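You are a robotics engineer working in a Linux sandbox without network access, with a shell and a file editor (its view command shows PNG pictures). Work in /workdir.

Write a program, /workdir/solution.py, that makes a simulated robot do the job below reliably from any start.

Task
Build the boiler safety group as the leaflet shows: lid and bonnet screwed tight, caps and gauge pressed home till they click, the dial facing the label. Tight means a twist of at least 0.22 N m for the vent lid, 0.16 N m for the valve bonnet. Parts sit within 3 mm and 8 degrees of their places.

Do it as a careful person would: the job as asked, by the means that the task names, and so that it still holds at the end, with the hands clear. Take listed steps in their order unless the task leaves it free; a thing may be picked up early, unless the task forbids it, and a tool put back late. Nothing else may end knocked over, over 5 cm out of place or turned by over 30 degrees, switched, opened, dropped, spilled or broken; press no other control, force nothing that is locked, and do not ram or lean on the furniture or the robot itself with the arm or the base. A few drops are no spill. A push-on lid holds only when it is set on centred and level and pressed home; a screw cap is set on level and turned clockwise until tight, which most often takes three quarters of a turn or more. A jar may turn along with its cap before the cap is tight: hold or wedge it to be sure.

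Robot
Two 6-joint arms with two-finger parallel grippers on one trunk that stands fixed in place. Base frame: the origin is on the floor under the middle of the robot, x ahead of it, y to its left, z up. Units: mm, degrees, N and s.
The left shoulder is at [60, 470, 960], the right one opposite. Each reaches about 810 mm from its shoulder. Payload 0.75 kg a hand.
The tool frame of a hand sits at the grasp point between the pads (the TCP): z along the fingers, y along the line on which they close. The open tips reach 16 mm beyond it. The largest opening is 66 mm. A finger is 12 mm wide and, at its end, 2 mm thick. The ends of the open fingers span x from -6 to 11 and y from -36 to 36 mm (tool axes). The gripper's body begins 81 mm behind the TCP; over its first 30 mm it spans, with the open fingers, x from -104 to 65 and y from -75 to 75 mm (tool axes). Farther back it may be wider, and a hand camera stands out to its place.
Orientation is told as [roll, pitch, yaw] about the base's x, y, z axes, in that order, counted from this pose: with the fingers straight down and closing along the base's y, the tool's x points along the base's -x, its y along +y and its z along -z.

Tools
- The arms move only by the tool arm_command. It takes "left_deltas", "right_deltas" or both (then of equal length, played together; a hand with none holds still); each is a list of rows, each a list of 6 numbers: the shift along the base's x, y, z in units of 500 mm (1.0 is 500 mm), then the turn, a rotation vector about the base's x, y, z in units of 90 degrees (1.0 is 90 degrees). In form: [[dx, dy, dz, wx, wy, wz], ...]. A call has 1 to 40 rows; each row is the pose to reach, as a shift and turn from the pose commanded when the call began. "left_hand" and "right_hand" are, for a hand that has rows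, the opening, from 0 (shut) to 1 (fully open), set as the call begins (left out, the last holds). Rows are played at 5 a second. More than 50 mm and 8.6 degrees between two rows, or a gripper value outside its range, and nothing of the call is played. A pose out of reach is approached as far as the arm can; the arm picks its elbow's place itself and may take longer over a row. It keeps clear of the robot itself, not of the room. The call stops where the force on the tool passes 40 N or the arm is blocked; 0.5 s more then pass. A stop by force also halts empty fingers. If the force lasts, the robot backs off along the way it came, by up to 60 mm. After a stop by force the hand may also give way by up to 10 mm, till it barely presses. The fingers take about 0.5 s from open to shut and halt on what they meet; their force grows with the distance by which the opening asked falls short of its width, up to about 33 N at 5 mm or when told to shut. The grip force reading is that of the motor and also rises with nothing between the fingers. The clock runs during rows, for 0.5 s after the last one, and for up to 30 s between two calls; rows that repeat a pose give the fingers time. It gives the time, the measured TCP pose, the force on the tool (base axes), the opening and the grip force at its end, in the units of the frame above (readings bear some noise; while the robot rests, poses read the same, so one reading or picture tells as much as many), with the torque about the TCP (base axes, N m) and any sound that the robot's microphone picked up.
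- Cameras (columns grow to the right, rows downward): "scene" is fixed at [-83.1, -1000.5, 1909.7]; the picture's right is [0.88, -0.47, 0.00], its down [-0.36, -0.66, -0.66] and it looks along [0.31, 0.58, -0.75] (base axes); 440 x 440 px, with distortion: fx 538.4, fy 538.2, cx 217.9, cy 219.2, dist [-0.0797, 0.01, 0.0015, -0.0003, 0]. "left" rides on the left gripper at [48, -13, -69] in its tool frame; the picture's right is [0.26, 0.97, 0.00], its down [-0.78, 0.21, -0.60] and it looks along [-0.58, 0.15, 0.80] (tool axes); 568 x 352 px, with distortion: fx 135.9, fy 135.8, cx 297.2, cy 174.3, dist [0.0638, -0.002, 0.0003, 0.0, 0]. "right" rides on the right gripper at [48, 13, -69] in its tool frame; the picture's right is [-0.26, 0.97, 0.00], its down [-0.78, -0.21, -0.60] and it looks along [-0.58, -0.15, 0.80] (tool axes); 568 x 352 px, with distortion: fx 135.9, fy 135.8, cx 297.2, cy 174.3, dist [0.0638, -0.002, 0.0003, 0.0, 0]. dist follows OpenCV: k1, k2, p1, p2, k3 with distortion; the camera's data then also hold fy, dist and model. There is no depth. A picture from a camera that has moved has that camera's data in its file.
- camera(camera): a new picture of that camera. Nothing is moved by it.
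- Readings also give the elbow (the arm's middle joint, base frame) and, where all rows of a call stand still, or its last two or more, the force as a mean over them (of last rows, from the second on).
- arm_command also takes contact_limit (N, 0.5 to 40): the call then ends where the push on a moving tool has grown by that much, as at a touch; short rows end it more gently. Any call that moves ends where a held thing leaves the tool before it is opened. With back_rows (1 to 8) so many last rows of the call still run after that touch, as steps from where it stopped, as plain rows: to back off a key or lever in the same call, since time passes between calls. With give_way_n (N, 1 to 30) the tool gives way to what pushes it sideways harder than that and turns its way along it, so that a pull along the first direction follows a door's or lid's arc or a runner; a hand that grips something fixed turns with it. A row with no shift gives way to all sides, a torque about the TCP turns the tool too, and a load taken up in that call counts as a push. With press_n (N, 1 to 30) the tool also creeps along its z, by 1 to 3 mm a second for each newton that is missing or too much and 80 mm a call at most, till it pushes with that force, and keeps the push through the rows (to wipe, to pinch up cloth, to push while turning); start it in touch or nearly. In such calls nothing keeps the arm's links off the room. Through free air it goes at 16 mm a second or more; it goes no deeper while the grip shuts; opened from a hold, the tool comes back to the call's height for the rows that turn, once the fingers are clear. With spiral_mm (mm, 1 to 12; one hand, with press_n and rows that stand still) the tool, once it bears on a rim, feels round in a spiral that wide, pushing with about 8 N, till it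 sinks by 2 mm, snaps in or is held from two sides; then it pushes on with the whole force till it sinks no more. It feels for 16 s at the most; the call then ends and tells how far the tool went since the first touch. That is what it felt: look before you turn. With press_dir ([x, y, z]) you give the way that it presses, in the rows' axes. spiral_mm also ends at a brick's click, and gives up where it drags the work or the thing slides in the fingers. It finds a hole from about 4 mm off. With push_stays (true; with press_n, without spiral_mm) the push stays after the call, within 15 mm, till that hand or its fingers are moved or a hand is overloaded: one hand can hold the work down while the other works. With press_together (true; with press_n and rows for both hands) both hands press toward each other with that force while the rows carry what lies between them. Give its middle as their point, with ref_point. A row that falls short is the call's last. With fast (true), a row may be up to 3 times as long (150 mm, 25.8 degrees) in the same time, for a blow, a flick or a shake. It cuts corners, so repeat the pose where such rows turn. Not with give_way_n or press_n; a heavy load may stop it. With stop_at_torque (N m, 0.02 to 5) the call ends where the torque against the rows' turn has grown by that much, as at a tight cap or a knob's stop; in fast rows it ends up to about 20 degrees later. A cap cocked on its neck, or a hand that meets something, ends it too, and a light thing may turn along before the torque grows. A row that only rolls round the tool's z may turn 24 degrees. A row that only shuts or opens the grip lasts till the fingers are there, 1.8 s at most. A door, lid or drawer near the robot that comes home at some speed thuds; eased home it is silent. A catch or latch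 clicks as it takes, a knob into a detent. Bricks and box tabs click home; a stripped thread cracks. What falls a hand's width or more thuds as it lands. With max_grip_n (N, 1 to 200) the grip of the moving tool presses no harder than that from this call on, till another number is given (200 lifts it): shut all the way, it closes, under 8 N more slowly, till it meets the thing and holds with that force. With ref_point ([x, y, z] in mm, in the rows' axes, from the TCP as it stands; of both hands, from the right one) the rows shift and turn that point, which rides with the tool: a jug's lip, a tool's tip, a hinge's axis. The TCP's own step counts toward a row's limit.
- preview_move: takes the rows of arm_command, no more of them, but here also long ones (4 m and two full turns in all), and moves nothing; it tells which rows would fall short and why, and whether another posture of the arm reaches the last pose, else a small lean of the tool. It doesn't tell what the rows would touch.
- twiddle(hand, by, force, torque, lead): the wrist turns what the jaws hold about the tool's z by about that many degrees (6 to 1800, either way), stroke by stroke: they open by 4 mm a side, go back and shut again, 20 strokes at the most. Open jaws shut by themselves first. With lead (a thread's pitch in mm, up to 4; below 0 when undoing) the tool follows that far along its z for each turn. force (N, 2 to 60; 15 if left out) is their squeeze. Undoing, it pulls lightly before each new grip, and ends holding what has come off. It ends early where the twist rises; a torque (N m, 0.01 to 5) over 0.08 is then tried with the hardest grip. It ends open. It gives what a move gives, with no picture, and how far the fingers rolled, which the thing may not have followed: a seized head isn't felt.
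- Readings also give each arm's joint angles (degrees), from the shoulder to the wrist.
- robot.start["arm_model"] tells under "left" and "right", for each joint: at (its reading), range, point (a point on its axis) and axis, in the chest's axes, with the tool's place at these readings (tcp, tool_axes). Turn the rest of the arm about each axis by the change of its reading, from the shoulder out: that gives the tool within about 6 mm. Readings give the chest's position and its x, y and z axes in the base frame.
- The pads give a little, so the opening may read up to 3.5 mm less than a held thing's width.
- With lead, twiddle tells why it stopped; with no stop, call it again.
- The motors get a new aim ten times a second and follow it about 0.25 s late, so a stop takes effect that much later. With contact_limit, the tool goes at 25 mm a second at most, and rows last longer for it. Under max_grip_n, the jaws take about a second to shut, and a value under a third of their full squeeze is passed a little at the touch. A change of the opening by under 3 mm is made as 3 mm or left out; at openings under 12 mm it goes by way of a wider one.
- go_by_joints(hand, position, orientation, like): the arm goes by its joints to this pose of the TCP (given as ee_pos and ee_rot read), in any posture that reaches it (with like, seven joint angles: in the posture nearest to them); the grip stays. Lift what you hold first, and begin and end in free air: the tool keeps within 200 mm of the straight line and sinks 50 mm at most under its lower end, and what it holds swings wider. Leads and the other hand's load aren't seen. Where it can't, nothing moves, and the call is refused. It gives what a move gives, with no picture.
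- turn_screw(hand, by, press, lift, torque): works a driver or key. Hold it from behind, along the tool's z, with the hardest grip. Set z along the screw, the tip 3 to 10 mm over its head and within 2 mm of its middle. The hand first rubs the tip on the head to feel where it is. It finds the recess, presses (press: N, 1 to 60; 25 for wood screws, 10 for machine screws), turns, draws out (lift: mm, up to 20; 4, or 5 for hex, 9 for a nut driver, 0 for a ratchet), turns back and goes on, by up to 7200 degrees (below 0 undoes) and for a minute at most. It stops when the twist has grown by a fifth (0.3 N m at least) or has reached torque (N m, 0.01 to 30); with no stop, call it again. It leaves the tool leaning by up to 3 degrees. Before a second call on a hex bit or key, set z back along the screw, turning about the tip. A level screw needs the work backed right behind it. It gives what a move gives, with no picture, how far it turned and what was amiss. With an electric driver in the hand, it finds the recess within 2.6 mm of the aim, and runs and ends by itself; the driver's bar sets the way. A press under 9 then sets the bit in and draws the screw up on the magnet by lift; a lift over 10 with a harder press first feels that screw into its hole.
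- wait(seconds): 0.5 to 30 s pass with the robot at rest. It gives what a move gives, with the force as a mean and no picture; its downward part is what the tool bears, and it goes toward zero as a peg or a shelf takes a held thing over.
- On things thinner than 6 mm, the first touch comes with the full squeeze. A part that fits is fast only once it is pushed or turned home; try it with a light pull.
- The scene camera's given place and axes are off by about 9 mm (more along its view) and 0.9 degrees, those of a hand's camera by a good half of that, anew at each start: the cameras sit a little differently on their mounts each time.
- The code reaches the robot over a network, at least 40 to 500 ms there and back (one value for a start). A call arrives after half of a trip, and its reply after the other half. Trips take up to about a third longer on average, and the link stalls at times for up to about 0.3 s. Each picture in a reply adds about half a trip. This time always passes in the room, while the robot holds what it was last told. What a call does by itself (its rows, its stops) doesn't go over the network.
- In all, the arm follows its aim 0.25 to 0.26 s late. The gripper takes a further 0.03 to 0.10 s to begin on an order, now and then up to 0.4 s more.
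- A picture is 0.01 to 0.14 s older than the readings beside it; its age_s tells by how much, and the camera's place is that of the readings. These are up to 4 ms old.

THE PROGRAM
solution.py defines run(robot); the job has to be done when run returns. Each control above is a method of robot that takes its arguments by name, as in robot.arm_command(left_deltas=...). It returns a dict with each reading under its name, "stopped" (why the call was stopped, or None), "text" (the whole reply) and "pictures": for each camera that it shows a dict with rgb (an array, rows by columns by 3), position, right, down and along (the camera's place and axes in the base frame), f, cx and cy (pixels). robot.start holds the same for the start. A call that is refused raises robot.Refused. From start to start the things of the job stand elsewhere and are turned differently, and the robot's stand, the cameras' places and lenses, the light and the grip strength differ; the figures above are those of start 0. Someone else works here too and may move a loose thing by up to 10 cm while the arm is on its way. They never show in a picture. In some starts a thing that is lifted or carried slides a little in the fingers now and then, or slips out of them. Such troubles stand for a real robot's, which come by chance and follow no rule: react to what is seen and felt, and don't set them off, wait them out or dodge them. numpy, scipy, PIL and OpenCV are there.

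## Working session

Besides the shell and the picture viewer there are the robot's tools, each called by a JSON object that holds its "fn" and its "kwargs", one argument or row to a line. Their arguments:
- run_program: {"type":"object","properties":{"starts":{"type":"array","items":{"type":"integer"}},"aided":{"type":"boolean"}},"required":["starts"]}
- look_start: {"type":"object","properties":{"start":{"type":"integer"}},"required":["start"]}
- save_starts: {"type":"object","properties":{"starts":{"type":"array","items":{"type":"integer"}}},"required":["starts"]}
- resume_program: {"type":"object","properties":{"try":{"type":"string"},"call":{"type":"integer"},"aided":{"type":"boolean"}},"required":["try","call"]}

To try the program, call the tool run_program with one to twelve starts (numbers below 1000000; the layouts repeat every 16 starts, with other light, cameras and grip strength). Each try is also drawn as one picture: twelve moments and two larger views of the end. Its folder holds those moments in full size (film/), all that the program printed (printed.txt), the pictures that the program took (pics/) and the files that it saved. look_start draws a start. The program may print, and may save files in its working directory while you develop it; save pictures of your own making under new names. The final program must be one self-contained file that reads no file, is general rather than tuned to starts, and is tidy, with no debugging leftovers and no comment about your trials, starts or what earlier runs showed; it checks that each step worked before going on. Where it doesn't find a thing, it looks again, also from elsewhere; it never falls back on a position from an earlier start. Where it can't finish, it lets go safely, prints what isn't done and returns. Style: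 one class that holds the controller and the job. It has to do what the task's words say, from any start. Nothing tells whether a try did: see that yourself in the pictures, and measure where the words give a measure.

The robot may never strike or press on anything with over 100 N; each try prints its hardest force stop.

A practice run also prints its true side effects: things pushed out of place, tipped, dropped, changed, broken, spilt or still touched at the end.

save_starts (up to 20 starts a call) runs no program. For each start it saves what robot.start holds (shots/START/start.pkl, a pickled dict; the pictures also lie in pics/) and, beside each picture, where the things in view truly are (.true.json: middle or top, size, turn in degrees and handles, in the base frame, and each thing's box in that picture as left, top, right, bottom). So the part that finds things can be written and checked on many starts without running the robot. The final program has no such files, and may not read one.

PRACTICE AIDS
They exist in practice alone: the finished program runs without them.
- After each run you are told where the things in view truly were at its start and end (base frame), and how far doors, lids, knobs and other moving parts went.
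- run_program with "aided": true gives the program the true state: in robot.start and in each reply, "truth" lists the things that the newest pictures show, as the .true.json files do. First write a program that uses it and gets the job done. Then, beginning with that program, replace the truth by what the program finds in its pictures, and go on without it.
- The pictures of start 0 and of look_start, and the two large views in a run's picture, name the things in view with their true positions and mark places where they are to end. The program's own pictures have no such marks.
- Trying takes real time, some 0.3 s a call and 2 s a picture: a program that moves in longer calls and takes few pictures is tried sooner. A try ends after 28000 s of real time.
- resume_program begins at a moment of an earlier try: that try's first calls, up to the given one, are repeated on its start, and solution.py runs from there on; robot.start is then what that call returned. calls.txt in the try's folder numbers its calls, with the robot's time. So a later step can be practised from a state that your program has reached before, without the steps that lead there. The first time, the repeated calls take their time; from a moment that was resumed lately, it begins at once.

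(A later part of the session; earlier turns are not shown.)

```bash
cd /workdir; cat src/k_robot.py
```

```text
# ------------------------------------------------------------------------------------------------- the builder

class Trouble(Exception):
    """A step did not work out."""


class SafetyGroupBuilder:
    """Calibrates the arms by sight, then finds, fetches, fits and checks each part in the leaflet's order."""

    TRAVEL_HEIGHT = 215.
    STAND_SHIFT = 36.
    INNER_LINE = -75.
    MODEL_NOISE = variance(.45, .1)
    SURVEY_PLACES = ((120, 450), (150, 250), (130, 60), (-120, 120), (-120, 400))

    def __init__(self, robot):
        self.robot = robot
        self.arms = [Item(side=side, sign=sign, errors=np.zeros(20), offset=np.zeros(6), play=np.zeros(6), load=None,
                          balance=np.array([5.15, .01, -.27]), mount=None, rays=None)
                     for side, sign in (('left', 1), ('right', -1))]
        self.layout = self.rough_layout = np.array([480., 0, 732, 0])
        self.clicks, self.watcher, self.haste = 0, None, 1
        self.read(robot.start)
        for arm in self.arms:
            arm.drawn_mount = invert(self.read_tool(arm)) @ self.read_camera(robot.start['pictures'][arm.side])
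        self.prior = np.diag(np.r_[80, 80, 4, 15, ARM_ERROR_SPREAD, ARM_ERROR_SPREAD] ** -2.)
        self.doubt = np.linalg.inv(self.prior)
        self.sightings, self.views, self.failed_grips = [], [], []
        self.stand, self.stand_pushed = Item(**vars(STAND)), False
        self.parts = {part.name: part for part in make_parts()}
        self.steps = [Item(part=self.parts[name], site=site, mouth=mouth, rest=rest, home=home, twist=TWISTS.get(name),
                           pushed=name in PUSH_FITS, reached=False, clicked=False, turned=0, done=False)
                      for name, site, mouth, rest, home in STEPS]

    # ------------------------------------------------------------------------------------------------ readings

    def read(self, reply):
        """Takes in a reply. The joints are fitted to both their own readings and the tool's."""
        self.reply = reply
        self.clicks += 'snap' in reply['text']
        for arm in self.arms:
            joints = np.delete(reply[arm.side + '_joint angles'], 2) * [-arm.sign, 1, 1, -arm.sign, 1, -arm.sign]
            axes = Rotation.from_euler('xyz', reply[arm.side + '_ee_rot'], degrees=True).as_matrix() * [-1, 1, -1]
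            tools = links(joints + np.vstack([np.zeros(6), .01 * np.eye(6)]))[-1]
            weight = np.repeat([.15, 1], 3)
            slope = gap(tools[1:], tools[0]) / .01 * weight
            miss = gap(pose(reply[arm.side + '_ee_pos'] - SHOULDERS[arm.side], axes), tools[0]) * weight
            arm.joints = joints + np.linalg.solve(slope @ slope.T + np.eye(6), slope @ miss)
            arm.opening, arm.twist = reply[arm.side + '_gripper_width'], reply[arm.side + '_wrist_torque'][2]
            arm.force = reply[arm.side + '_force'] @ self.work_frame()[:3, :3]

    @staticmethod
    def read_tool(arm):
        return pose(SHOULDERS[arm.side]) @ links(arm.joints)[-1]

    @staticmethod
    def read_camera(picture):
        left, _, right = np.linalg.svd(np.c_[picture['right'], picture['down'], picture['along']])
        return pose(picture['position'], left @ right)

    def work_frame(self):
        return pose(self.layout[:3]) @ spin(2, self.layout[3])

    def tool(self, arm, joints=None):
        """The true pose of the tool in the work frame."""
        return nudge(true_tool(arm.side, arm.joints if joints is None else joints, arm.errors, self.layout), arm.offset)

    def joints_at(self, arm, tool, least_bend=0):
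        shoulder, tip = arm_frames(arm.side, arm.errors, self.layout)
        tool = invert(shoulder) @ nudge(tool, -arm.offset) @ invert(tip)
        return joints_for(tool, arm.errors[12:14], least_bend) - arm.errors[:6]

    def joints_near(self, arm, tool, least_elbow=JOINT_LOW[2] - 2):
        """Joint positions for a pose, pulled in where it is out of reach."""
        return np.clip(self.joints_at(arm, tool, least_elbow - ELBOW_BEND), JOINT_LOW - 4, JOINT_HIGH + .5)

    def shoulder(self, arm):
        return arm_frames(arm.side, arm.errors, self.layout)[0][:3, 3]

    def outward(self, arm, place):
        """The azimuth from the shoulder to a place."""
        return heading(place - self.shoulder(arm))

    # -------------------------------------------------------------------------------------------------- moving

    @staticmethod
    def stride(path, step, turn_step):
        """The length of each leg of a joint path, in steps of the given shift or turn."""
        tools = links(path)[-1]
        moves = gap(tools[1:], tools[:-1])
        return np.maximum(np.linalg.norm(moves[:, :3], axis=1) / step, np.linalg.norm(moves[:, 3:], axis=1) / turn_step)

    def send(self, arm, commands, opening=None, **options):
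        """Plays joint commands, given without sag, as rows. Returns whether all of them were played."""
        commands = np.vstack([arm.joints + arm.play, commands])
        parts = np.ceil(self.stride(commands, 45, 7.8) / (3 if options.get('fast') else 1) + 1e-9).astype(int)
        commands = np.vstack([np.linspace(a, b, n + 1)[1:] for a, b, n in zip(commands, commands[1:], parts)])
        for first in range(0, len(commands), 40):
            chunk = np.vstack([arm.joints + arm.play, commands[first:first + 40]])
            tools = links(chunk - joint_sag(np.vstack([arm.joints, chunk[1:]])))[-1]
            options[arm.side + '_deltas'] = (gap(tools[1:], tools[0]) / ([500] * 3 + [90] * 3)).tolist()
            if opening is not None:
                options[arm.side + '_hand'] = float(np.clip(opening / MAX_OPENING, 0, 1))
            try:
                self.read(self.robot.arm_command(**options))
            except self.robot.Refused as refusal:
                raise Trouble(f'a move was refused: {refusal}') from None
            arm.play = chunk[-1] - arm.joints
            if 'commanded pose is now the measured' in self.reply['text']:
                arm.play = joint_sag(arm.joints)
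            if 'left the tool' in self.reply['text']:
                self.read(dict(self.robot.wait(seconds=1.5), stopped=self.reply['stopped']))
            if arm.load and arm.opening < 2.5:
                raise Trouble(f'the {arm.load.name} slipped out of the fingers')
            if self.reply['stopped']:
                return False
        return True

    def follow(self, arm, path, hold=1, free=True, share=1, push=0, **options):
        """Follows joint positions, leading each joint by a share of its play and by what it yields under a push
        downward. In free air, what is left over is learnt."""
        band = joint_play(arm.joints)
        lead, place, commands = np.clip(arm.play / band, -1, 1), arm.joints, []
        for joints, band in zip(path, joint_play(path)):
            moves = abs(joints - place) > .02
            lead, place = np.where(moves, share * np.sign(joints - place), lead), np.where(moves, joints, place)
            commands.append(joints + lead * band)
        commands = np.array(commands + commands[-1:] * hold)
        if push:
            yielding = joint_torques(commands, -push * Z, links(commands)[-1][:, :3, 3]) / JOINT_STIFFNESS
            commands += yielding * np.minimum(np.arange(1, len(commands) + 1) / 3, 1)[:, None]
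        done = self.send(arm, commands, **options)
        if done and free:
            arm.play = lead * band
        return done

    def paced(self, arm, path, step, turn_step):
        """Rows along a joint path that start and end gently. A nearly straight elbow is moved slowly, since its
        torque reads as a large force."""
        path = np.vstack([arm.joints, path])
        bending = abs(np.diff(175 / np.maximum(path[:, 2] - ELBOW_BEND, 15)))
        length = np.r_[0, np.cumsum(np.maximum(self.stride(path, step, turn_step), bending) + 1e-9)]
        count = int(np.ceil(length[-1] + 1))
        pace = np.cumsum(np.minimum(np.minimum(np.arange(count) + .8, np.arange(count)[::-1] + .35), 1))
        return np.array([np.interp(pace / pace[-1] * length[-1], length, column) for column in path.T]).T

    def line(self, arm, start, goal):
        """Joint positions along a straight line."""
        return self.joints_near(arm, nudge(start, np.linspace(0, 1, 13)[1:, None] * gap(goal, start)))

    def slide(self, arm, goal, step=25, **options):
        """A straight move; step is the length of a row."""
        path = self.paced(arm, self.line(arm, self.tool(arm), goal), step, min(step / 2, 6))
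        return self.follow(arm, path, **options)

    def travel(self, arm, goal, **options):
        """Up, across above everything on the board with the elbow well bent, and down."""
        start = self.tool(arm)
        moves = gap(goal, start)
        if np.linalg.norm(moves[:2]) < 25 and np.linalg.norm(moves[3:]) < 15:
            path = self.line(arm, start, goal)
        else:
            arm.offset = np.zeros(6)
            start = self.tool(arm)
            above = [rise(max(self.TRAVEL_HEIGHT - tool[2, 3], 0)) @ tool for tool in (start, goal)]
            above = self.tool(arm, self.joints_near(arm, np.array(above), least_elbow=50))
            up, down = self.line(arm, start, above[0]), self.line(arm, goal, above[1])[::-1]
            across = self.tool(arm, np.linspace(up[-1], down[0], 25))
            across[:, 2, 3] = np.maximum(across[:, 2, 3], self.TRAVEL_HEIGHT)
            path = np.vstack([up, self.joints_near(arm, across), down, self.joints_near(arm, goal)])
        if not self.follow(arm, self.paced(arm, path, 55 * self.haste, 13 * self.haste), hold=2, fast=True, **options):
            self.haste = max(.7 * self.haste, .3)
            raise Trouble(f'the {arm.side} arm was stopped on its way')

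    def steer(self, arm, goal, point, tolerance, tries=4):
        """Trims a point of the tool toward its place in the goal pose. The joints stick, so it takes a few tries."""
        for _ in range(tries):
            miss = carry(goal, point) - carry(self.tool(arm), point)
            if np.hypot(*miss[:2]) < tolerance and abs(miss[2]) < 2 * tolerance:
                break
            miss[2] *= abs(miss[2]) > 1.2 * tolerance
            self.follow(arm, self.joints_near(arm, pose(miss) @ self.tool(arm))[None], share=.75)

    def set_fingers(self, arm, opening, rows=2, **options):
        self.send(arm, np.tile(arm.joints + arm.play, (rows, 1)), opening, **options)

    def park_pose(self, arm):
        joints = np.array([-8. * arm.sign, -15, 112, 0, 80, 0])
        return self.tool(arm, joints)

    def park(self, arm):
        self.watcher = None
        if abs(self.joints_at(arm, self.park_pose(arm)) - arm.joints).max() > 5:
            self.travel(arm, self.park_pose(arm))

    def other(self, arm):
        return self.arms[arm is self.arms[0]]

    def make_way(self, arm):
        self.park(self.other(arm))

    # ------------------------------------------------------------------------------------------------- looking

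    def snap(self, arm):
        """A picture from a hand's camera, placed as the arm's model says."""
        picture = self.robot.camera(camera=arm.side)['pictures'][arm.side]
        joints = joints_for(pose(-SHOULDERS[arm.side]) @ self.read_camera(picture) @ invert(arm.drawn_mount))
        arm.play, arm.joints = arm.play + arm.joints - joints, joints
        rgb = picture['rgb'].astype(np.float32)
        view = Item(arm=arm, rgb=rgb, joints=joints, opening=arm.opening, distortion=np.array(picture['dist'], float),
                    focal=np.array([picture['f'], picture['fy']]), centre=np.array([picture['cx'], picture['cy']]),
                    hidden=np.zeros(rgb.shape[:2], np.uint8), shares=None)
        height, width = view.hidden.shape
        if arm.rays is None:
            arm.rays = sight_lines(view, mesh(np.arange(.5, height, 2), np.arange(.5, width, 2))[:, ::-1].copy())
        view.balance = arm.balance
        if arm.mount is None:
            arm.mount = camera_mount([view], arm.drawn_mount)
        view.camera = self.tool(arm) @ arm.mount
        covered = behind_fingers(arm.mount[:3, 3], arm.rays @ arm.mount[:3, :3].T, arm.opening)
        other = self.other(arm)
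        seen_from = invert(self.tool(other)) @ view.camera
        if np.linalg.norm(seen_from[:3, 3]) < 400:
            rays = arm.rays @ seen_from[:3, :3].T
            covered |= behind_fingers(seen_from[:3, 3], rays, other.opening)
            covered |= np.isfinite(cast([Item(pose=np.eye(4), solids=HAND_BODY)], seen_from[:3, 3], rays)[0])
        view.hidden = cv2.dilate(np.kron(covered.reshape(height // 2, -1), np.ones((2, 2))).astype(np.uint8),
                                 np.ones((5, 5)))
        view.hidden[:3] = view.hidden[-3:] = view.hidden[:, :3] = view.hidden[:, -3:] = 1
        expected = cast(self.world()[:2], view.camera[:3, 3], arm.rays[::7] @ view.camera[:3, :3].T)[1]
        board = (expected == MATERIAL['wood']) & (view.hidden[::2, ::2].ravel()[::7] == 0)
        if board.sum() > 80:
            colours = cv2.blur(rgb, (3, 3))[::2, ::2].reshape(-1, 3)[::7]
            arm.balance = view.balance = board_colour(log_colour(colours[board]))
        return view

    def world(self):
        """Everything whose place is known."""
        for arm in self.arms:
            if arm.load:
                arm.load.pose = self.tool(arm) @ arm.load.grip
        for part in self.fitted():
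            part.pose = self.stand.pose @ part.seat
        return [BOARD, self.stand] + [part for part in self.parts.values() if part.pose is not None]

    def platform(self):
        return Item(pose=invert(self.work_frame()), solids=[PLATFORM])

    def fitted(self):
        return [part for part in self.parts.values() if part.seat is not None]

    def camera_model(self, arm, joints):
        """Camera poses at the joint positions, and their derivatives by the layout and both arms' errors."""
        own = np.r_[:4, np.arange(20) + (4 if arm is self.arms[0] else 24)]
        values = np.r_[self.layout, arm.errors] + np.vstack([np.zeros(24), .01 * np.eye(24)])[:, None]
        cameras = true_tool(arm.side, joints, values[..., 4:], values[..., :4]) @ arm.mount
        slopes = np.zeros((len(joints), 6, 44))
        slopes[..., own] = gap(cameras[1:], cameras[0]).transpose(1, 2, 0) / .01
        return cameras[0], slopes

    def calibrate(self):
        """Fits the stand's place and both arms' errors to all camera poses that were measured so far."""
        for _ in range(4 if len(self.sightings) < 8 else 1):
            values = np.r_[self.layout, self.arms[0].errors, self.arms[1].errors]
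            firmness, pull = self.prior.copy(), self.prior @ (np.r_[self.rough_layout, np.zeros(40)] - values)
            for arm in self.arms:
                own = [sighting for sighting in self.sightings if sighting.side == arm.side]
                if not own:
                    continue
                cameras, slopes = self.camera_model(arm, np.array([sighting.joints for sighting in own]))
                for sighting, camera, slope in zip(own, cameras, slopes):
                    miss = gap(sighting.pose, camera)
                    weight = 1 / (1 + miss @ sighting.information @ miss / 30) if sighting.used else 1
                    firmness += weight * slope.T @ sighting.information @ slope
                    pull += weight * slope.T @ (sighting.pull + sighting.information @ miss)
            self.doubt = np.linalg.inv(firmness)
            self.layout, self.arms[0].errors, self.arms[1].errors = np.split(values + self.doubt @ pull, [4, 24])
        self.sightings[-1].used = True

    def locate(self, view):
        """Finds a view's true camera pose from the board and the stand, and learns from it."""
        arm, world = view.arm, self.world()
        (camera,), (slope,) = self.camera_model(arm, view.joints[None])
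        spread = slope @ self.doubt @ slope.T + self.MODEL_NOISE

        def measure(frame, radius):
            view.camera = frame
            found = []
            for body in (BOARD, self.stand):
                edges = contour(view, body, world, 2.5 if radius < 5 else 5)
                found.append((-edge_motion(edges, frame[:3, 3]), *find_edges(view, edges, radius)))
            return map(np.concatenate, zip(*found))
        rough = np.sqrt(np.trace(spread[3:, 3:])) > 1
        fit = align(camera, spread, measure, (30, 22, 16, 12, 8, 6, 4, 3, 2, 2) if rough else (5, 3, 2))
        view.camera, view.support = fit.pose, fit.support
        if fit.support * fit.count > (150 if rough else 40) and fit.support > .35:
            soften = np.linalg.inv(np.eye(6) + fit.information @ self.MODEL_NOISE)
            self.sightings.append(Item(side=arm.side, joints=view.joints, pose=fit.pose, used=False,
                                       information=soften @ fit.information, pull=soften @ fit.pull))
            self.calibrate()
        elif rough:
            return False
        else:
            view.camera = camera
        arm.offset = gap(view.camera @ invert(arm.mount), true_tool(arm.side, view.joints, arm.errors, self.layout))
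        self.views = self.views[-23:] + [view]
        return True

    def look(self, arm):
        view = self.snap(arm)
        if self.stand_pushed:
            fit_body(self.stand, [view], self.world(), variance([4, 4, .01], [.01, .01, 2]), (12, 8, 5, 3, 2))
            self.stand_pushed = False
        if not self.locate(view):
            raise Trouble('the stand is not where it was seen')
        return view

    def lookouts(self, arm, place, distances, azimuths):
        """Tool poses from which the camera looks past the fingers at a place, and how awkward each of them is."""
        azimuth, lean, ahead, distance = mesh(azimuths, range(-20, 71, 5), range(-5, 30, 5), distances).T
        tools = aim(place, self.outward(arm, place) + azimuth, lean)
        sight = (tools @ spin(1, -ahead))[:, :3, 2]
        tools[:, :3, 3] += place - distance[:, None] * sight - carry(tools, arm.drawn_mount[:3, 3])
        points = carry(tools, np.vstack([finger_points(MAX_OPENING)[::3], hand_points(arm.sign)]))
        top = widened(heights(self.world() + [NEIGHBOURS]), 24).clip(58)
        blocked = (headroom(top, points) < 25) | (headroom(heights([self.platform()]), points) < 10)
        joints = self.joints_at(arm, tools)
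        cost = .7 * abs(ahead - 10) + .4 * (distance - distances[0]) + 1e3 * blocked + 500 * (joint_room(joints) < 4)
        return Item(tool=tools, joints=joints, azimuth=azimuth, sight=sight, slant=lean + ahead, cost=cost)

    def lookout(self, arm, place, distance, turned=0, slant=15):
        """The best tool pose to see a place from about that distance, side and slant."""
        found = self.lookouts(arm, place, distance + np.array([0, 40, 80]), turned + np.arange(-40, 41, 20))
        return found.tool[np.argmin(found.cost + abs(found.slant - slant) + .3 * abs(found.azimuth - turned))]

    def arm_points(self, arm, joints):
        """Points on the hand, and points along the forearm."""
        tool = self.tool(arm, joints)
        frames = links(joints)
        elbow, wrist = ((tool @ invert(frames[-1]) @ frames[k])[..., None, :3, 3] for k in (2, 4))
        hand = carry(tool, np.vstack([finger_points(MAX_OPENING)[::7], hand_points(arm.sign)[::2]]))
        return hand, elbow + np.linspace(0, 1, 7)[:, None] * (wrist - elbow)

    def watch(self, arm, place):
        """Sets the other hand where its camera sees a place on the stand from the side of the working hand."""
        other, tool = self.other(arm), self.tool(arm)
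        found = self.lookouts(other, place, [170, 200, 230, 270], np.arange(-60, 61, 10))
        skew = abs(angle_between(found.sight * [1, 1, 0], np.cross(Z, tool[:3, 1])) - 80)
        cost = found.cost + .6 * abs(found.slant - 58) + .5 * skew
        hand, forearm = (points.reshape(-1, 3) for points in
                         self.arm_points(arm, self.joints_at(arm, rise(np.array([-70, -35, 0, 30])) @ tool)))
        for k in np.argsort(cost)[:(cost < 300).sum()]:
            own_hand, own_forearm = self.arm_points(other, found.joints[k])
            if min(cdist(own_hand, hand).min() - 45, cdist(own_hand, forearm).min() - 80,
                   cdist(own_forearm, hand).min() - 80, cdist(own_forearm, forearm).min() - 120) > 0:
                self.travel(other, found.tool[k], opening=MAX_OPENING)
                self.watcher = other
                return

    def look_at(self, arm, place, distance, turned=0, slant=15):
        self.make_way(arm)
        self.travel(arm, self.lookout(arm, np.asarray(place, float), distance, turned, slant), opening=MAX_OPENING)
        return self.look(arm)

    def find_bearings(self):
        """Finds the stand, calibrates both arms and their cameras against it and looks over the bench."""
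        for arm in self.arms:
            self.park(arm)
        for arm in self.arms:
            views = []
            for x, y in ((0, 60), (60, 0), (-60, 120), (0, -60)):
                lookout = self.lookout(arm, np.array([x, arm.sign * y, 0]), 320, slant=25)
                self.travel(arm, lookout, opening=MAX_OPENING)
                views.append(self.snap(arm))
                if not self.sightings:
                    found, score = find_stand(views[-1])
                    if score < .08:
                        continue
                    place = carry(self.work_frame(), np.r_[found[:2], 0])
                    self.layout = self.rough_layout = np.r_[place, self.layout[3] + found[2]]
                if self.locate(views[-1]):
                    break
            else:
                raise Trouble('the stand was not found')
            for x, y, distance, turned in ((0, 40, 230, 35), (40, 130, 260, -35), (30, 310, 250, 0)):
                views.append(self.look_at(arm, (x, arm.sign * y, 0), distance, arm.sign * turned))
                arm.mount = camera_mount(views, arm.drawn_mount)
                self.calibrate()
            for x, y in self.SURVEY_PLACES:
                self.look_at(arm, (x, arm.sign * y, 0), 260)
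            self.park(arm)
```

```bash
cd /workdir; cat src/l_find.py; cat dev/rec.py dev/dbg.py dev/y6.py dev/mk.py; cat dev/t.py
```

```text
    # ------------------------------------------------------------------------------------------- finding parts

    def others(self, part):
        return [body for body in self.world()[1:] if body is not part]

    def coloured(self, views):
        for view in views:
            if view.shares is None:
                view.shares = material_shares(view, self.world()[:2] + self.fitted())
        return views

    def nearest_arm(self, place):
        return min(self.arms, key=lambda arm: np.linalg.norm(place - self.shoulder(arm)))

    def spot(self, parts, views, mistakes=()):
        """Takes rough poses of the parts from the pictures, but none that has proved wrong. The places are shared
        out among all loose parts so that the matches are best in all; an earlier match counts as a fair one."""
        loose = [part for part in self.parts.values() if part.seat is None]
        fixed, claims = [self.stand] + self.fitted(), []
        for k, part in enumerate(loose):
            if part.name in (wanted.name for wanted in parts):
                matches = [(score, frame) for score, frame in candidates(self.coloured(views), part, fixed)
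                           if all(np.linalg.norm(carry(frame, part.height / 2 * Z) - place) > 20 for place in mistakes)]
            else:
                matches = [(.42, part.pose)] * (part.pose is not None)
            claims += [Item(**dict(vars(part), score=score, pose=frame, number=k)) for score, frame in matches]
        places, best = [], {}
        for claim in sorted((claim for claim in claims if claim.score > .25), key=lambda claim: -claim.score):
            place = next((k for k, first in enumerate(places) if overlap(claim, first)), len(places))
            places += [claim] * (place == len(places))
            best.setdefault((claim.number, place), claim)
        worth = np.zeros((len(loose), len(places)))
        for pair, claim in best.items():
            worth[pair] = claim.score - .2
        shared = [best[pair] for pair in zip(*linear_sum_assignment(worth, maximize=True)) if pair in best]
        for part in loose:
            part.pose = None
        for claim in shared:
            loose[claim.number].pose = claim.pose

    def search(self, part, near, mistakes):
        """Looks over the bench for a part, starting from the given place."""
        places = np.vstack([near * [1, 1, 0], mesh([-110, 20, 140], [-430, -290, -150, 0, 150, 290, 430], [0])])
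        for turned in (0, 50):
            for place in sorted(places, key=lambda place: np.linalg.norm(place - near)):
                arm = self.nearest_arm(place)
                self.spot([part], [self.look_at(arm, place, 250, turned * arm.sign)], mistakes)
                if part.pose is not None:
                    return
        raise Trouble(f'the {part.name} is nowhere to be seen')

    def refine(self, part, views):
        """Fits a resting part to the pictures, both level on the floor and free, and tells how well it matches."""
        start, middle, found = part.pose, middle_of(part), []
        tilt = angle_between(start[:3, 2], Z)
        lever, tries = start[:3, 3] - middle, []
        for rest in {abs(rest) for rest in part.tilts + (180,) if abs(abs(rest) - tilt) < 12}:
            axes = turn(unit(np.cross(Z, start[:3, 2]) + 1e-9 * X) * (rest - tilt)) @ start[:3, :3]
            part.pose = pose(middle, axes) @ rise(-part.height / 2)
            level = rise(floor_at(middle) - lowest_of(part)) @ part.pose
            tries.append((level, variance([2.5, 2.5, .3], [.7, .7, 5]), 0))
        if len(views) > 1 or not tries or abs(tries[0][0][2, 3] - start[2, 3]) > 2 or abs(rest - tilt) > 3:
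            spread = variance(3, 7) if len(views) > 1 else variance([2, 2, .7], [1.5, 1.5, 3])
            tries.append((start, spread, .05 if on_step(middle, part.size) else .12))
        for part.pose, spread, doubt in tries:
            fit = fit_body(part, views, self.world(), hinged(spread, np.eye(3), lever), (5, 4, 3, 2, 2))
            frame, middles = pose(-middle_of(part)) @ part.pose, middle_of(part) + mesh([-.5, .5], [-.5, .5], [0])
            covers = [silhouette_scores(view, part, frame[None], middles).max() for view in self.coloured(views)]
            found.append(((np.mean(covers) + fit.support - doubt) / 2, part.pose))
        score, part.pose = max(found, key=lambda pair: pair[0])
        return score

    def tell_rest(self, part, views):
        """A cap's outline is much the same however it rests, so its shading is judged too, picture by picture.
        In doubt, it is seen from further sides."""
        def match(frame, view):
            part.pose = frame
            return self.refine(part, [view]) + shading(view, part)
        place, seen = middle_of(part), list(views)
        for sides in ((), (-80, 0, 80)):
            seen += [self.look_at(self.nearest_arm(place), place, 150, turned, 25) for turned in sides]
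            rests = np.array([frame for _, frame in recognise(self.coloured(seen), part, place)])
            frames = pose(place) @ spin(2, np.arange(0, 180, 30.))[:, None] @ pose(-place) @ rests
            worth = np.array([[np.mean([max(match(frame, view), match(flipped(part, frame), view)) for view in seen])
                               for frame in row] for row in frames]) + .04 * (rests[:, 2, 2] > .99)
            part.pose = frames[np.unravel_index(worth.argmax(), worth.shape)]
            if np.diff(np.sort(worth.max(0)))[-1] > .22:
                break
        self.refine(part, views)
        self.note('rest', part, np.array([angle_between(f[:3, 2], Z) for f in rests]), worth.max(0), worth.argmax(0), len(seen))

    def tell_ends(self, part, views):
        """A cap's outline hardly tells which end is open, so look into one of them."""
        place, axis = middle_of(part), part.pose[:3, 2]
        if abs(axis[2]) < .6:
            arm = self.nearest_arm(place)
            turned = wrap(2 * (heading(axis) - self.outward(arm, place))) / 2
            views = [self.look_at(arm, place, 150, turned + aside, 50) for aside in (-15, 15)]
            self.refine(part, views)
        foot, depth = np.mean([hollowness(view, part) for view in views], 0)
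        self.note('ends', part, [hollowness(view, part) for view in views], views=views)
        if (foot > .5) != (depth > .2):
            part.pose = flipped(part, part.pose)

    def is_another(self, part, views, score):
        """Whether another loose part of like colour matches far better at a part's place. It then gets that place."""
        place, frame = middle_of(part), part.pose
        part.pose = None
        for other in self.parts.values():
            if score < .6 and other is not part and other.seat is None and other.colours & part.colours:
                before, other.pose = other.pose, recognise(views, other, place)[0][1]
                if self.refine(other, views) > score + .25:
                    return True
                other.pose = before
        part.pose = frame
        return False

    def find(self, part):
        """Measures a loose part's pose from close by: from two sides, or from three where the floor is uneven. The
        sides differ from one time to the next, and of two like matches the upright one is taken."""
        mistakes, place = [], 0 * Z
        for _ in range(6):
            if part.pose is None:
                self.search(part, place, mistakes)
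            place, aside, part.looks = middle_of(part), (0, 20, -20)[part.looks % 3], part.looks + 1
            sides = ((-40, 25), (40, 25), (0, 55 if place[0] > -60 else -5))[:2 + on_step(place, part.size + 5)]
            arm = self.nearest_arm(place)
            views = [self.look_at(arm, place, 150, turned + aside, slant) for turned, slant in sides]
            found = [(self.refine(part, views), part.pose)]
            for _, part.pose in candidates(views, part, self.others(part))[:4]:
                found.append((self.refine(part, views), part.pose))
            score, part.pose = max(found, key=lambda pair: pair[0] + .03 * (abs(pair[1][2, 2]) > .97))
            self.note('find', part, [round(s, 2) for s, _ in found], views=views)
            if score > .38 and np.linalg.norm(middle_of(part) - place) < 30 and not self.is_another(part, views, score):
                if part.name in CAPS:
                    self.tell_rest(part, views)
                    self.tell_ends(part, views)
                return
            mistakes.append(place)
            self.spot([part], views[-1:], mistakes)
        raise Trouble(f'the {part.name} could not be made out')
import pickle as _pk, os as _os, time as _tm, traceback as _tb
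np.set_printoptions(precision=2,suppress=True,linewidth=200)
class Rec:
    def __init__(s,robot):
        s.r=robot; s.start=robot.start; s.Refused=robot.Refused; s.n=0; s.f=open('log.pkl','wb'); s.truth={}; s.keep('start',{},robot.start)
    def keep(s,name,k,r):
        for t in r.get('truth',[]): s.truth[t['name']]=t
        d=dict(r); d['pictures']={h:dict(p,rgb=cv2.imencode('.png',p['rgb'])[1]) for h,p in r.get('pictures',{}).items()}
        _pk.dump((name,k,d),s.f); s.f.flush()
    def __getattr__(s,name):
        def call(**k):
            r=getattr(s.r,name)(**k); s.n+=1; s.keep(name,k,r); return r
        return call
def readlog(path):
    out=[]; f=open(path,'rb')
    while 1:
        try: name,k,d=_pk.load(f)
        except (EOFError,_pk.UnpicklingError): return out
        out.append((name,k,d))
def unpack(d): return dict(d,pictures={h:dict(p,rgb=cv2.imdecode(p['rgb'],1)) for h,p in d['pictures'].items()})
class Replay:
    class Refused(Exception): pass
    def __init__(s,path,n=0):
        s.log=readlog(path); s.start=unpack(s.log[0][2]); s.n=n; s.truth={}
        for _,_,d in s.log[:n+1]:
            for t in d.get('truth',[]): s.truth[t['name']]=t
    def __getattr__(s,name):
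        def call(**k):
            s.n+=1
            if s.n>=len(s.log) or s.log[s.n][0]!=name: raise StopIteration(f'replay ends at {s.n}: wants {name}')
            r=unpack(s.log[s.n][2])
            for t in r.get('truth',[]): s.truth[t['name']]=t
            return r
        return call
def save_state(b,name):
    d=dict(vars(b)); r=d.pop('robot'); d['views']=[Item(**dict({k:x for k,x in vars(v).items() if k!='shares'},shares=None,rgb=v.rgb.astype(np.uint8))) for v in d['views']]
    _pk.dump((d,r.n,r.truth),open(name+'.pkl','wb')); print('STATE',name,'call',r.n,'t',b.reply['clock'])
def load_state(cls,robot,path):
    d,n,truth=_pk.load(open(path,'rb')); b=cls.__new__(cls); b.__dict__.update(d); b.robot=robot; robot.n=n; robot.truth.update(truth)
    for v in b.views: v.rgb=v.rgb.astype(np.float32)
    return b

def _fmt(a):
    if isinstance(a,np.ndarray): return '['+' '.join('%.1f'%v for v in a.ravel())+']'
    if isinstance(a,(tuple,list)): return '('+' '.join(map(_fmt,a))+')'
    if isinstance(a,float): return '%.4g'%a
    return str(a)
def _shot(b,v,part,name,half=50):
    P=carry(part.pose,part.height/2*Z); e=v.camera[:3,3]; z=unit(P-e); x=unit(np.cross(z,Z)); y=np.cross(z,x); D=np.linalg.norm(P-e); n=300
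    g=np.linspace(-half,half,n); im=sample(v.rgb.astype(np.uint8),project(v,P+g[None,:,None]*x+g[:,None,None]*y),cv2.INTER_CUBIC,0)[...,::-1].copy()
    w=[BOARD,b.stand]+[p for p in b.parts.values() if p.pose is not None]
    for body,c in ((part,(255,0,255)),(b.stand,(255,255,0))):
        r=contour(v,body,w,3).point-e; u=np.c_[r@x,r@y]/(r@z)[:,None]*D
        for a in (u+half)/(2*half)*(n-1):
            if abs(a).max()<5000: cv2.circle(im,tuple(np.round(a*8).astype(int)),6,c,-1,cv2.LINE_AA,3)
    for th,c in ((3,(0,0,0)),(1,(255,255,255))): cv2.putText(im,name,(3,14),0,.45,c,th)
    b.robot.shots=getattr(b.robot,'__dict__').get('shots',0)+1
    cv2.imwrite('dbg_%04d_%03d.png'%(b.robot.n,b.robot.shots),im)
def _truth(b,part):
    T=b.robot.truth
    if part is None or part.name not in T or part.pose is None: return ''
    t=T[part.name]; k=T['safety group kit board']['centre']; f=part.pose if part.grip is None else [b.tool(a)@part.grip for a in b.arms if a.load is part][0]
    h=carry(f,part.hull); m=(h.max(0)+h.min(0))/2; c=np.array(t['centre'])-[k[0]-30,k[1],732]
    return ' |T '+_fmt(c)+' err '+_fmt(m-c)+' foot %.1f tilt %s/%.0f'%(t['foot_top_z'][0]-732,t['tilt'],angle_between(f[:3,2],Z))
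def _note(self,tag,part,*a,views=()):
    with open('notes.txt','a') as f: print(self.robot.n,'%.0f'%self.reply['clock'],tag,part.name.split()[-1] if part else '',*map(_fmt,a),_truth(self,part),*[l for l in self.reply['text'].split('\n') if l.startswith(('heard','stopped'))],file=f)
    if views:
        V=[Item(**dict(vars(v),shares=None,rgb=cv2.imencode('.png',v.rgb.astype(np.uint8))[1],hidden=cv2.imencode('.png',v.hidden)[1],arm=None,side=v.arm.side,mount=v.arm.mount)) for v in views]
        _pk.dump(dict(n=self.robot.n,tag=tag,name=part.name,views=V,poses={n:p.pose for n,p in self.parts.items()},seated=[p.name for p in self.fitted()],grip=part.grip,stand=self.stand.pose,tools={a.side:self.tool(a) for a in self.arms},truth=dict(self.robot.truth)),open('views.pkl','ab'))
    for v in views: _shot(self,v,part,f'{self.robot.n} {tag} {part.name}')
SafetyGroupBuilder.note=_note
def extra(b): return [l for l in b.reply['text'].split('\n') if not l.startswith(('left','right','chest','clock'))]
def fresh(b):
    new={p.name:p for p in make_parts()}
    for n,p in b.parts.items():
        for k in ('solids','grips','hull','size','squeeze','tilts','area','height','waist'): setattr(p,k,getattr(new[n],k))
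        for k,v in vars(new[n]).items(): vars(p).setdefault(k,v)
    return b
def resumed(robot,path):
    r=Rec(robot); b=fresh(load_state(SafetyGroupBuilder,r,'/workdir/runs/'+path+'.pkl')); vars(b).setdefault("failed_grips",[]); b.read(robot.start); b.stand.solids=STAND.solids
    new=[Item(part=b.parts[n],site=s,mouth=m,rest=r,home=h,twist=TWISTS.get(n),pushed=n in PUSH_FITS) for n,s,m,r,h in STEPS]
    old=getattr(b,'steps',[Item(reached=False,clicked=False,turned=0,done=False) for _ in new]); b.steps=[Item(**dict(vars(o),**vars(n))) for o,n in zip(old,new)]
    return b
def tr(b,name):
    T=b.robot.truth; t=T[name]; s=T['safety group stand']; k=T['safety group kit board']['centre']
    return f"{np.array(t['centre'])-[k[0]-30,k[1],732]} yaw {t['yaw']} tilt {t['tilt']} foot {t['foot_top_z'][0]-732} stand {s['centre'][0]-k[0]+30},{s['centre'][1]-k[1]},{s['yaw']+90}"

def run(robot):
    r=Rec(robot); b=SafetyGroupBuilder(r); fit=b.fit; t0=_tm.process_time(); log=[]
    def f(step):
        fit(step); b.views=b.views[-2:]; k=b.steps.index(step)+1; _save(b,'s%d'%k); log.append('%d:%d@%.0f'%(k,r.n,b.reply['clock']))
    def _save(b,name):
        d={k:v for k,v in vars(b).items() if k!='robot' and not callable(v)}; d['views']=[Item(**dict(vars(v),shares=None,rgb=v.rgb.astype(np.uint8))) for v in d['views']]
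        keep={p.name:p.grips for p in b.parts.values()}
        for p in b.parts.values(): p.grips=None
        _pk.dump((d,r.n,r.truth),open(name+'.pkl','wb'))
        for p in b.parts.values(): p.grips=keep[p.name]
    def g(step):
        if not log: _save(b,'s0'); log.append('0:%d@%.0f'%(r.n,b.reply['clock']))
        if r.n>1300: raise RuntimeError('too long')
        f(step)
    b.fit=g
    if 'hook' in globals(): hook(b)
    try: b.build()
    except Exception: _tb.print_exc(limit=-4,file=open('error.txt','w')); print('EXCEPTION',open('error.txt').read()[-200:])
    print(*log,'cpu %.0f'%(_tm.process_time()-t0))
import glob,sys,re
def source(files=None): return ''.join(open(f).read() for f in sorted(glob.glob('/workdir/src/[a-y]_*.py')))
def clean(s): return re.sub(r'^ *self\.note\(.*\n','',s,flags=re.M)
if __name__=='__main__':
    s=source()
    if len(sys.argv)==1: s=clean(s)
    for f in sys.argv[1:] or ['/workdir/src/z_run.py']: s+=open(f).read()
    compile(s,'solution.py','exec')
    open('/workdir/solution.py','w').write(s)
from L import *
for s in map(int,sys.argv[1:]):
    b=synth(s)
    out=f'{s} stand {b.layout[:2].round()} '
    for st in b.steps:
        p=st.part; n=p.name
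        if p.pose is None: out+=f'{n[-6:]}:? '
        else:
            t0=time.time()
            try:
                if not np.isfinite(b.access(p)):
                    pl=b.best_stand_place(p); b.stand.pose=pose(pl); out+=f'SHIFT{pl.round()} '
                m=b.plan(p,b.goals(st)); out+=f'{n[-6:]}:{m.cost:.0f}{"" if m.final else "*w%.0f/%.0fs"%(m.width,time.time()-t0)} '
            except Trouble as t:
                maps=b.obstacles(p); c,f=b.options(p.grips,b.equivalents(p,p.pose),maps)
                out+=f'\n   {n[-6:]}:FAIL {t} pick {np.isfinite(c).sum(1)} mid {middle_of(p).round()} r %.0f axis %.0f/%.0f\n'%(min(np.linalg.norm((middle_of(p)-b.shoulder(a))[:2]) for a in b.arms),heading(p.pose[:3,2]),angle_between(p.pose[:3,2],Z))
        p.seat=pose(st.site+st.home*Z)
        if st.twist:
            try: a,l,az=b.widest_arc(p,st.site+(st.home+p.waist[0]+2)*Z,p.waist[1]); out+=f'({a.side[0]} {l} {5*len(az)}) '
            except Trouble: out+='(NOARC) '
    print(out,flush=True)
```

```bash
cd /workdir/runs; ls -d 05[1-7]* 04[5-9]* | tr '\n' ' '; for d in $(ls -d 04[0-9]* 05[0-7]*); do [ -f $d/notes.txt ] || continue; n=$(grep -c -E "aimed lid" $d/notes.txt); [ $n -gt 1 ] && { echo "== $d"; grep -E "(aimed|lower|spiral|seat) lid" $d/notes.txt | cut -c1-170; }; done | head -120
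```

```text
045_start205 046_start205 047_start205 048_start182 049_start182 051_start210 052_start210 053_start208 054_start208 055_start216 055_start217 055_start218 055_start219 055_start220 055_start221 055_start222 055_start223 056_start221 057_start165 057_start206 057_start209 057_start222 == 041_start189
161 277 aimed lid [-1.4 0.8 104.0] 95  |T [-1.0 75.0 119.0] err [0.3 1.4 0.9] foot 103.0 tilt 0/0
162 279 lower lid 93.5 [1.2 -1.7 100.7] [-10.0 5.0 7.0]  |T [2.0 73.0 116.0] err [0.0 1.1 0.5] foot 98.0 tilt 3/1
167 283 aimed lid [0.3 0.2 104.4] 95  |T [1.0 74.0 119.0] err [0.2 1.6 0.7] foot 101.0 tilt 3/3
168 285 lower lid 93.5 [-0.5 0.8 96.3] [-5.0 4.0 6.0]  |T [0.0 75.0 111.0] err [0.5 1.8 1.3] foot 95.0 tilt 0/0
169 286 lower lid 93 [-0.5 0.6 96.0] [-8.0 7.0 7.0]  |T [0.0 75.0 111.0] err [0.5 1.6 1.0] foot 95.0 tilt 0/0
173 289 seat lid (96.1 0.68 185) (96.2 0.68 184) (96.2 0.68 184) (101.9 0.33 174) [0.2 0.5 1.1 0.4 -0.0 0.0]  |T [0.0 75.0 111.0] err [1.1 1.4 1.1] foot 95.0 tilt 0/0
227 442 seat lid (91.1 0.84 158) (91.2 0.84 159) (91.2 0.85 160) (91.3 0.83 160) [0.2 -0.1 0.2 -0.2 0.9 -0.0]  |T [0.0 75.0 107.0] err [1.0 0.4 0.0] foot 91.0 tilt 0/1
== 041_start191
133 267 aimed lid [-1.5 0.0 107.2] 95  |T [-1.0 74.0 123.0] err [-0.4 1.3 0.1] foot 106.0 tilt 0/1
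134 270 lower lid 93.5 [3.2 -3.9 100.5] [-2.0 2.0 5.0]  |T [3.0 70.0 116.0] err [0.1 1.6 0.3] foot 98.0 tilt 4/1
137 271 aimed lid [0.5 -0.5 105.2] 95  |T [1.0 73.0 121.0] err [0.2 1.6 -0.5] foot 102.0 tilt 5/4
138 275 lower lid 93.5 [1.7 -2.8 100.9] [5.0 -5.0 -2.0]  |T [2.0 71.0 117.0] err [-0.1 2.0 -0.2] foot 100.0 tilt 1/0
139 285 spiral lid [6.4 -4.1 94.5] [-0.0 1.0 3.0]  |T [7.0 70.0 112.0] err [-0.6 1.9 -1.9] foot 88.0 tilt 17/2 stopped in row 3 (left hand): it sank and bears again, or i
143 288 seat lid (98.8 0.36 171) (98.9 0.37 170) (99.6 0.27 178) (108.3 0.09 194) [-0.2 -1.0 3.9 7.2 3.0 0.0]  |T [7.0 70.0 112.0] err [-6.3 3.4 1.3] foot 87.0 tilt 18/8
152 306 seat lid (96.3 0.53 168) (96.6 0.67 172) (96.8 0.71 170) (99.2 0.33 159) [2.8 -1.6 1.8 9.1 10.3 0.6]  |T [7.0 70.0 112.0] err [-2.4 1.6 -2.2] foot 87.0 tilt 18/14
173 345 aimed lid [-0.1 -0.2 106.9] 95  |T [0.0 74.0 123.0] err [-0.3 0.7 -0.4] foot 107.0 tilt 1/1
174 347 lower lid 93.5 [-0.2 0.6 95.0] [-8.0 7.0 3.0]  |T [0.0 75.0 111.0] err [-0.2 0.4 -0.1] foot 95.0 tilt 0/0
175 348 lower lid 93 [-0.2 0.7 94.9] [-4.0 5.0 4.0]  |T [0.0 75.0 111.0] err [-0.2 0.5 -0.1] foot 95.0 tilt 0/0
179 352 seat lid (95.9 0.69 188) (95.9 0.68 187) (96 0.68 186) (101.9 0.26 189) [0.3 0.3 0.9 0.1 0.3 -0.0]  |T [0.0 75.0 111.0] err [0.3 0.0 0.9] foot 95.0 tilt 0/0
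271 572 seat lid (91.4 0.8 173) (91.5 0.81 171) (91.5 0.81 172) (91.6 0.81 178) [-0.1 -0.2 0.6 -0.3 0.8 -0.0]  |T [0.0 75.0 107.0] err [-0.6 0.2 0.4] foot 91.0 tilt 0/1
```

```bash
cd /workdir/runs; python - <<'E'
import glob,re,collections
c=collections.defaultdict(list)
for f in sorted(glob.glob('0[3-5]*/notes.txt')):
    if int(f[:3])<35: continue
    cur=None
    for l in open(f):
        w=l.split()
        if w[2]=='aimed':
            if cur and cur[0]==w[3]: cur[1]+=1
            else:
                cur=[w[3],1,0,f[:12]]; c[w[3]].append(cur)
        elif w[2]=='spiral' and cur: cur[2]+=1
        elif w[2] in('seat','take','TROUBLE'): cur=None
for k,v in c.items(): print(k,len(v),collections.Counter((a[1],a[2]) for a in v).most_common())
E
```

```text
float 24 [((1, 0), 10), ((2, 2), 4), ((2, 1), 3), ((3, 0), 2), ((2, 0), 2), ((7, 0), 1), ((5, 0), 1), ((3, 1), 1)]
washer 45 [((1, 0), 33), ((2, 0), 5), ((2, 1), 2), ((2, 2), 2), ((3, 0), 2), ((1, 1), 1)]
lid 22 [((1, 0), 9), ((1, 1), 5), ((4, 0), 2), ((2, 0), 2), ((3, 0), 1), ((8, 0), 1), ((5, 0), 1), ((2, 1), 1)]
cap 41 [((1, 0), 15), ((2, 0), 12), ((1, 1), 7), ((4, 0), 3), ((2, 1), 3), ((6, 0), 1)]
spindle 21 [((1, 0), 13), ((2, 1), 3), ((6, 0), 2), ((1, 1), 2), ((4, 0), 1)]
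spring 20 [((1, 0), 15), ((2, 0), 2), ((2, 1), 2), ((3, 2), 1)]
collar 20 [((1, 0), 16), ((2, 0), 1), ((4, 3), 1), ((2, 1), 1), ((2, 2), 1)]
bonnet 20 [((1, 0), 9), ((1, 1), 3), ((2, 1), 3), ((2, 0), 2), ((2, 2), 2), ((3, 0), 1)]
gauge 37 [((1, 0), 14), ((2, 1), 6), ((2, 0), 4), ((1, 1), 4), ((9, 0), 2), ((11, 0), 2), ((2, 2), 2), ((5, 0), 1), ((6, 0), 1), ((3, 3), 1)]
```

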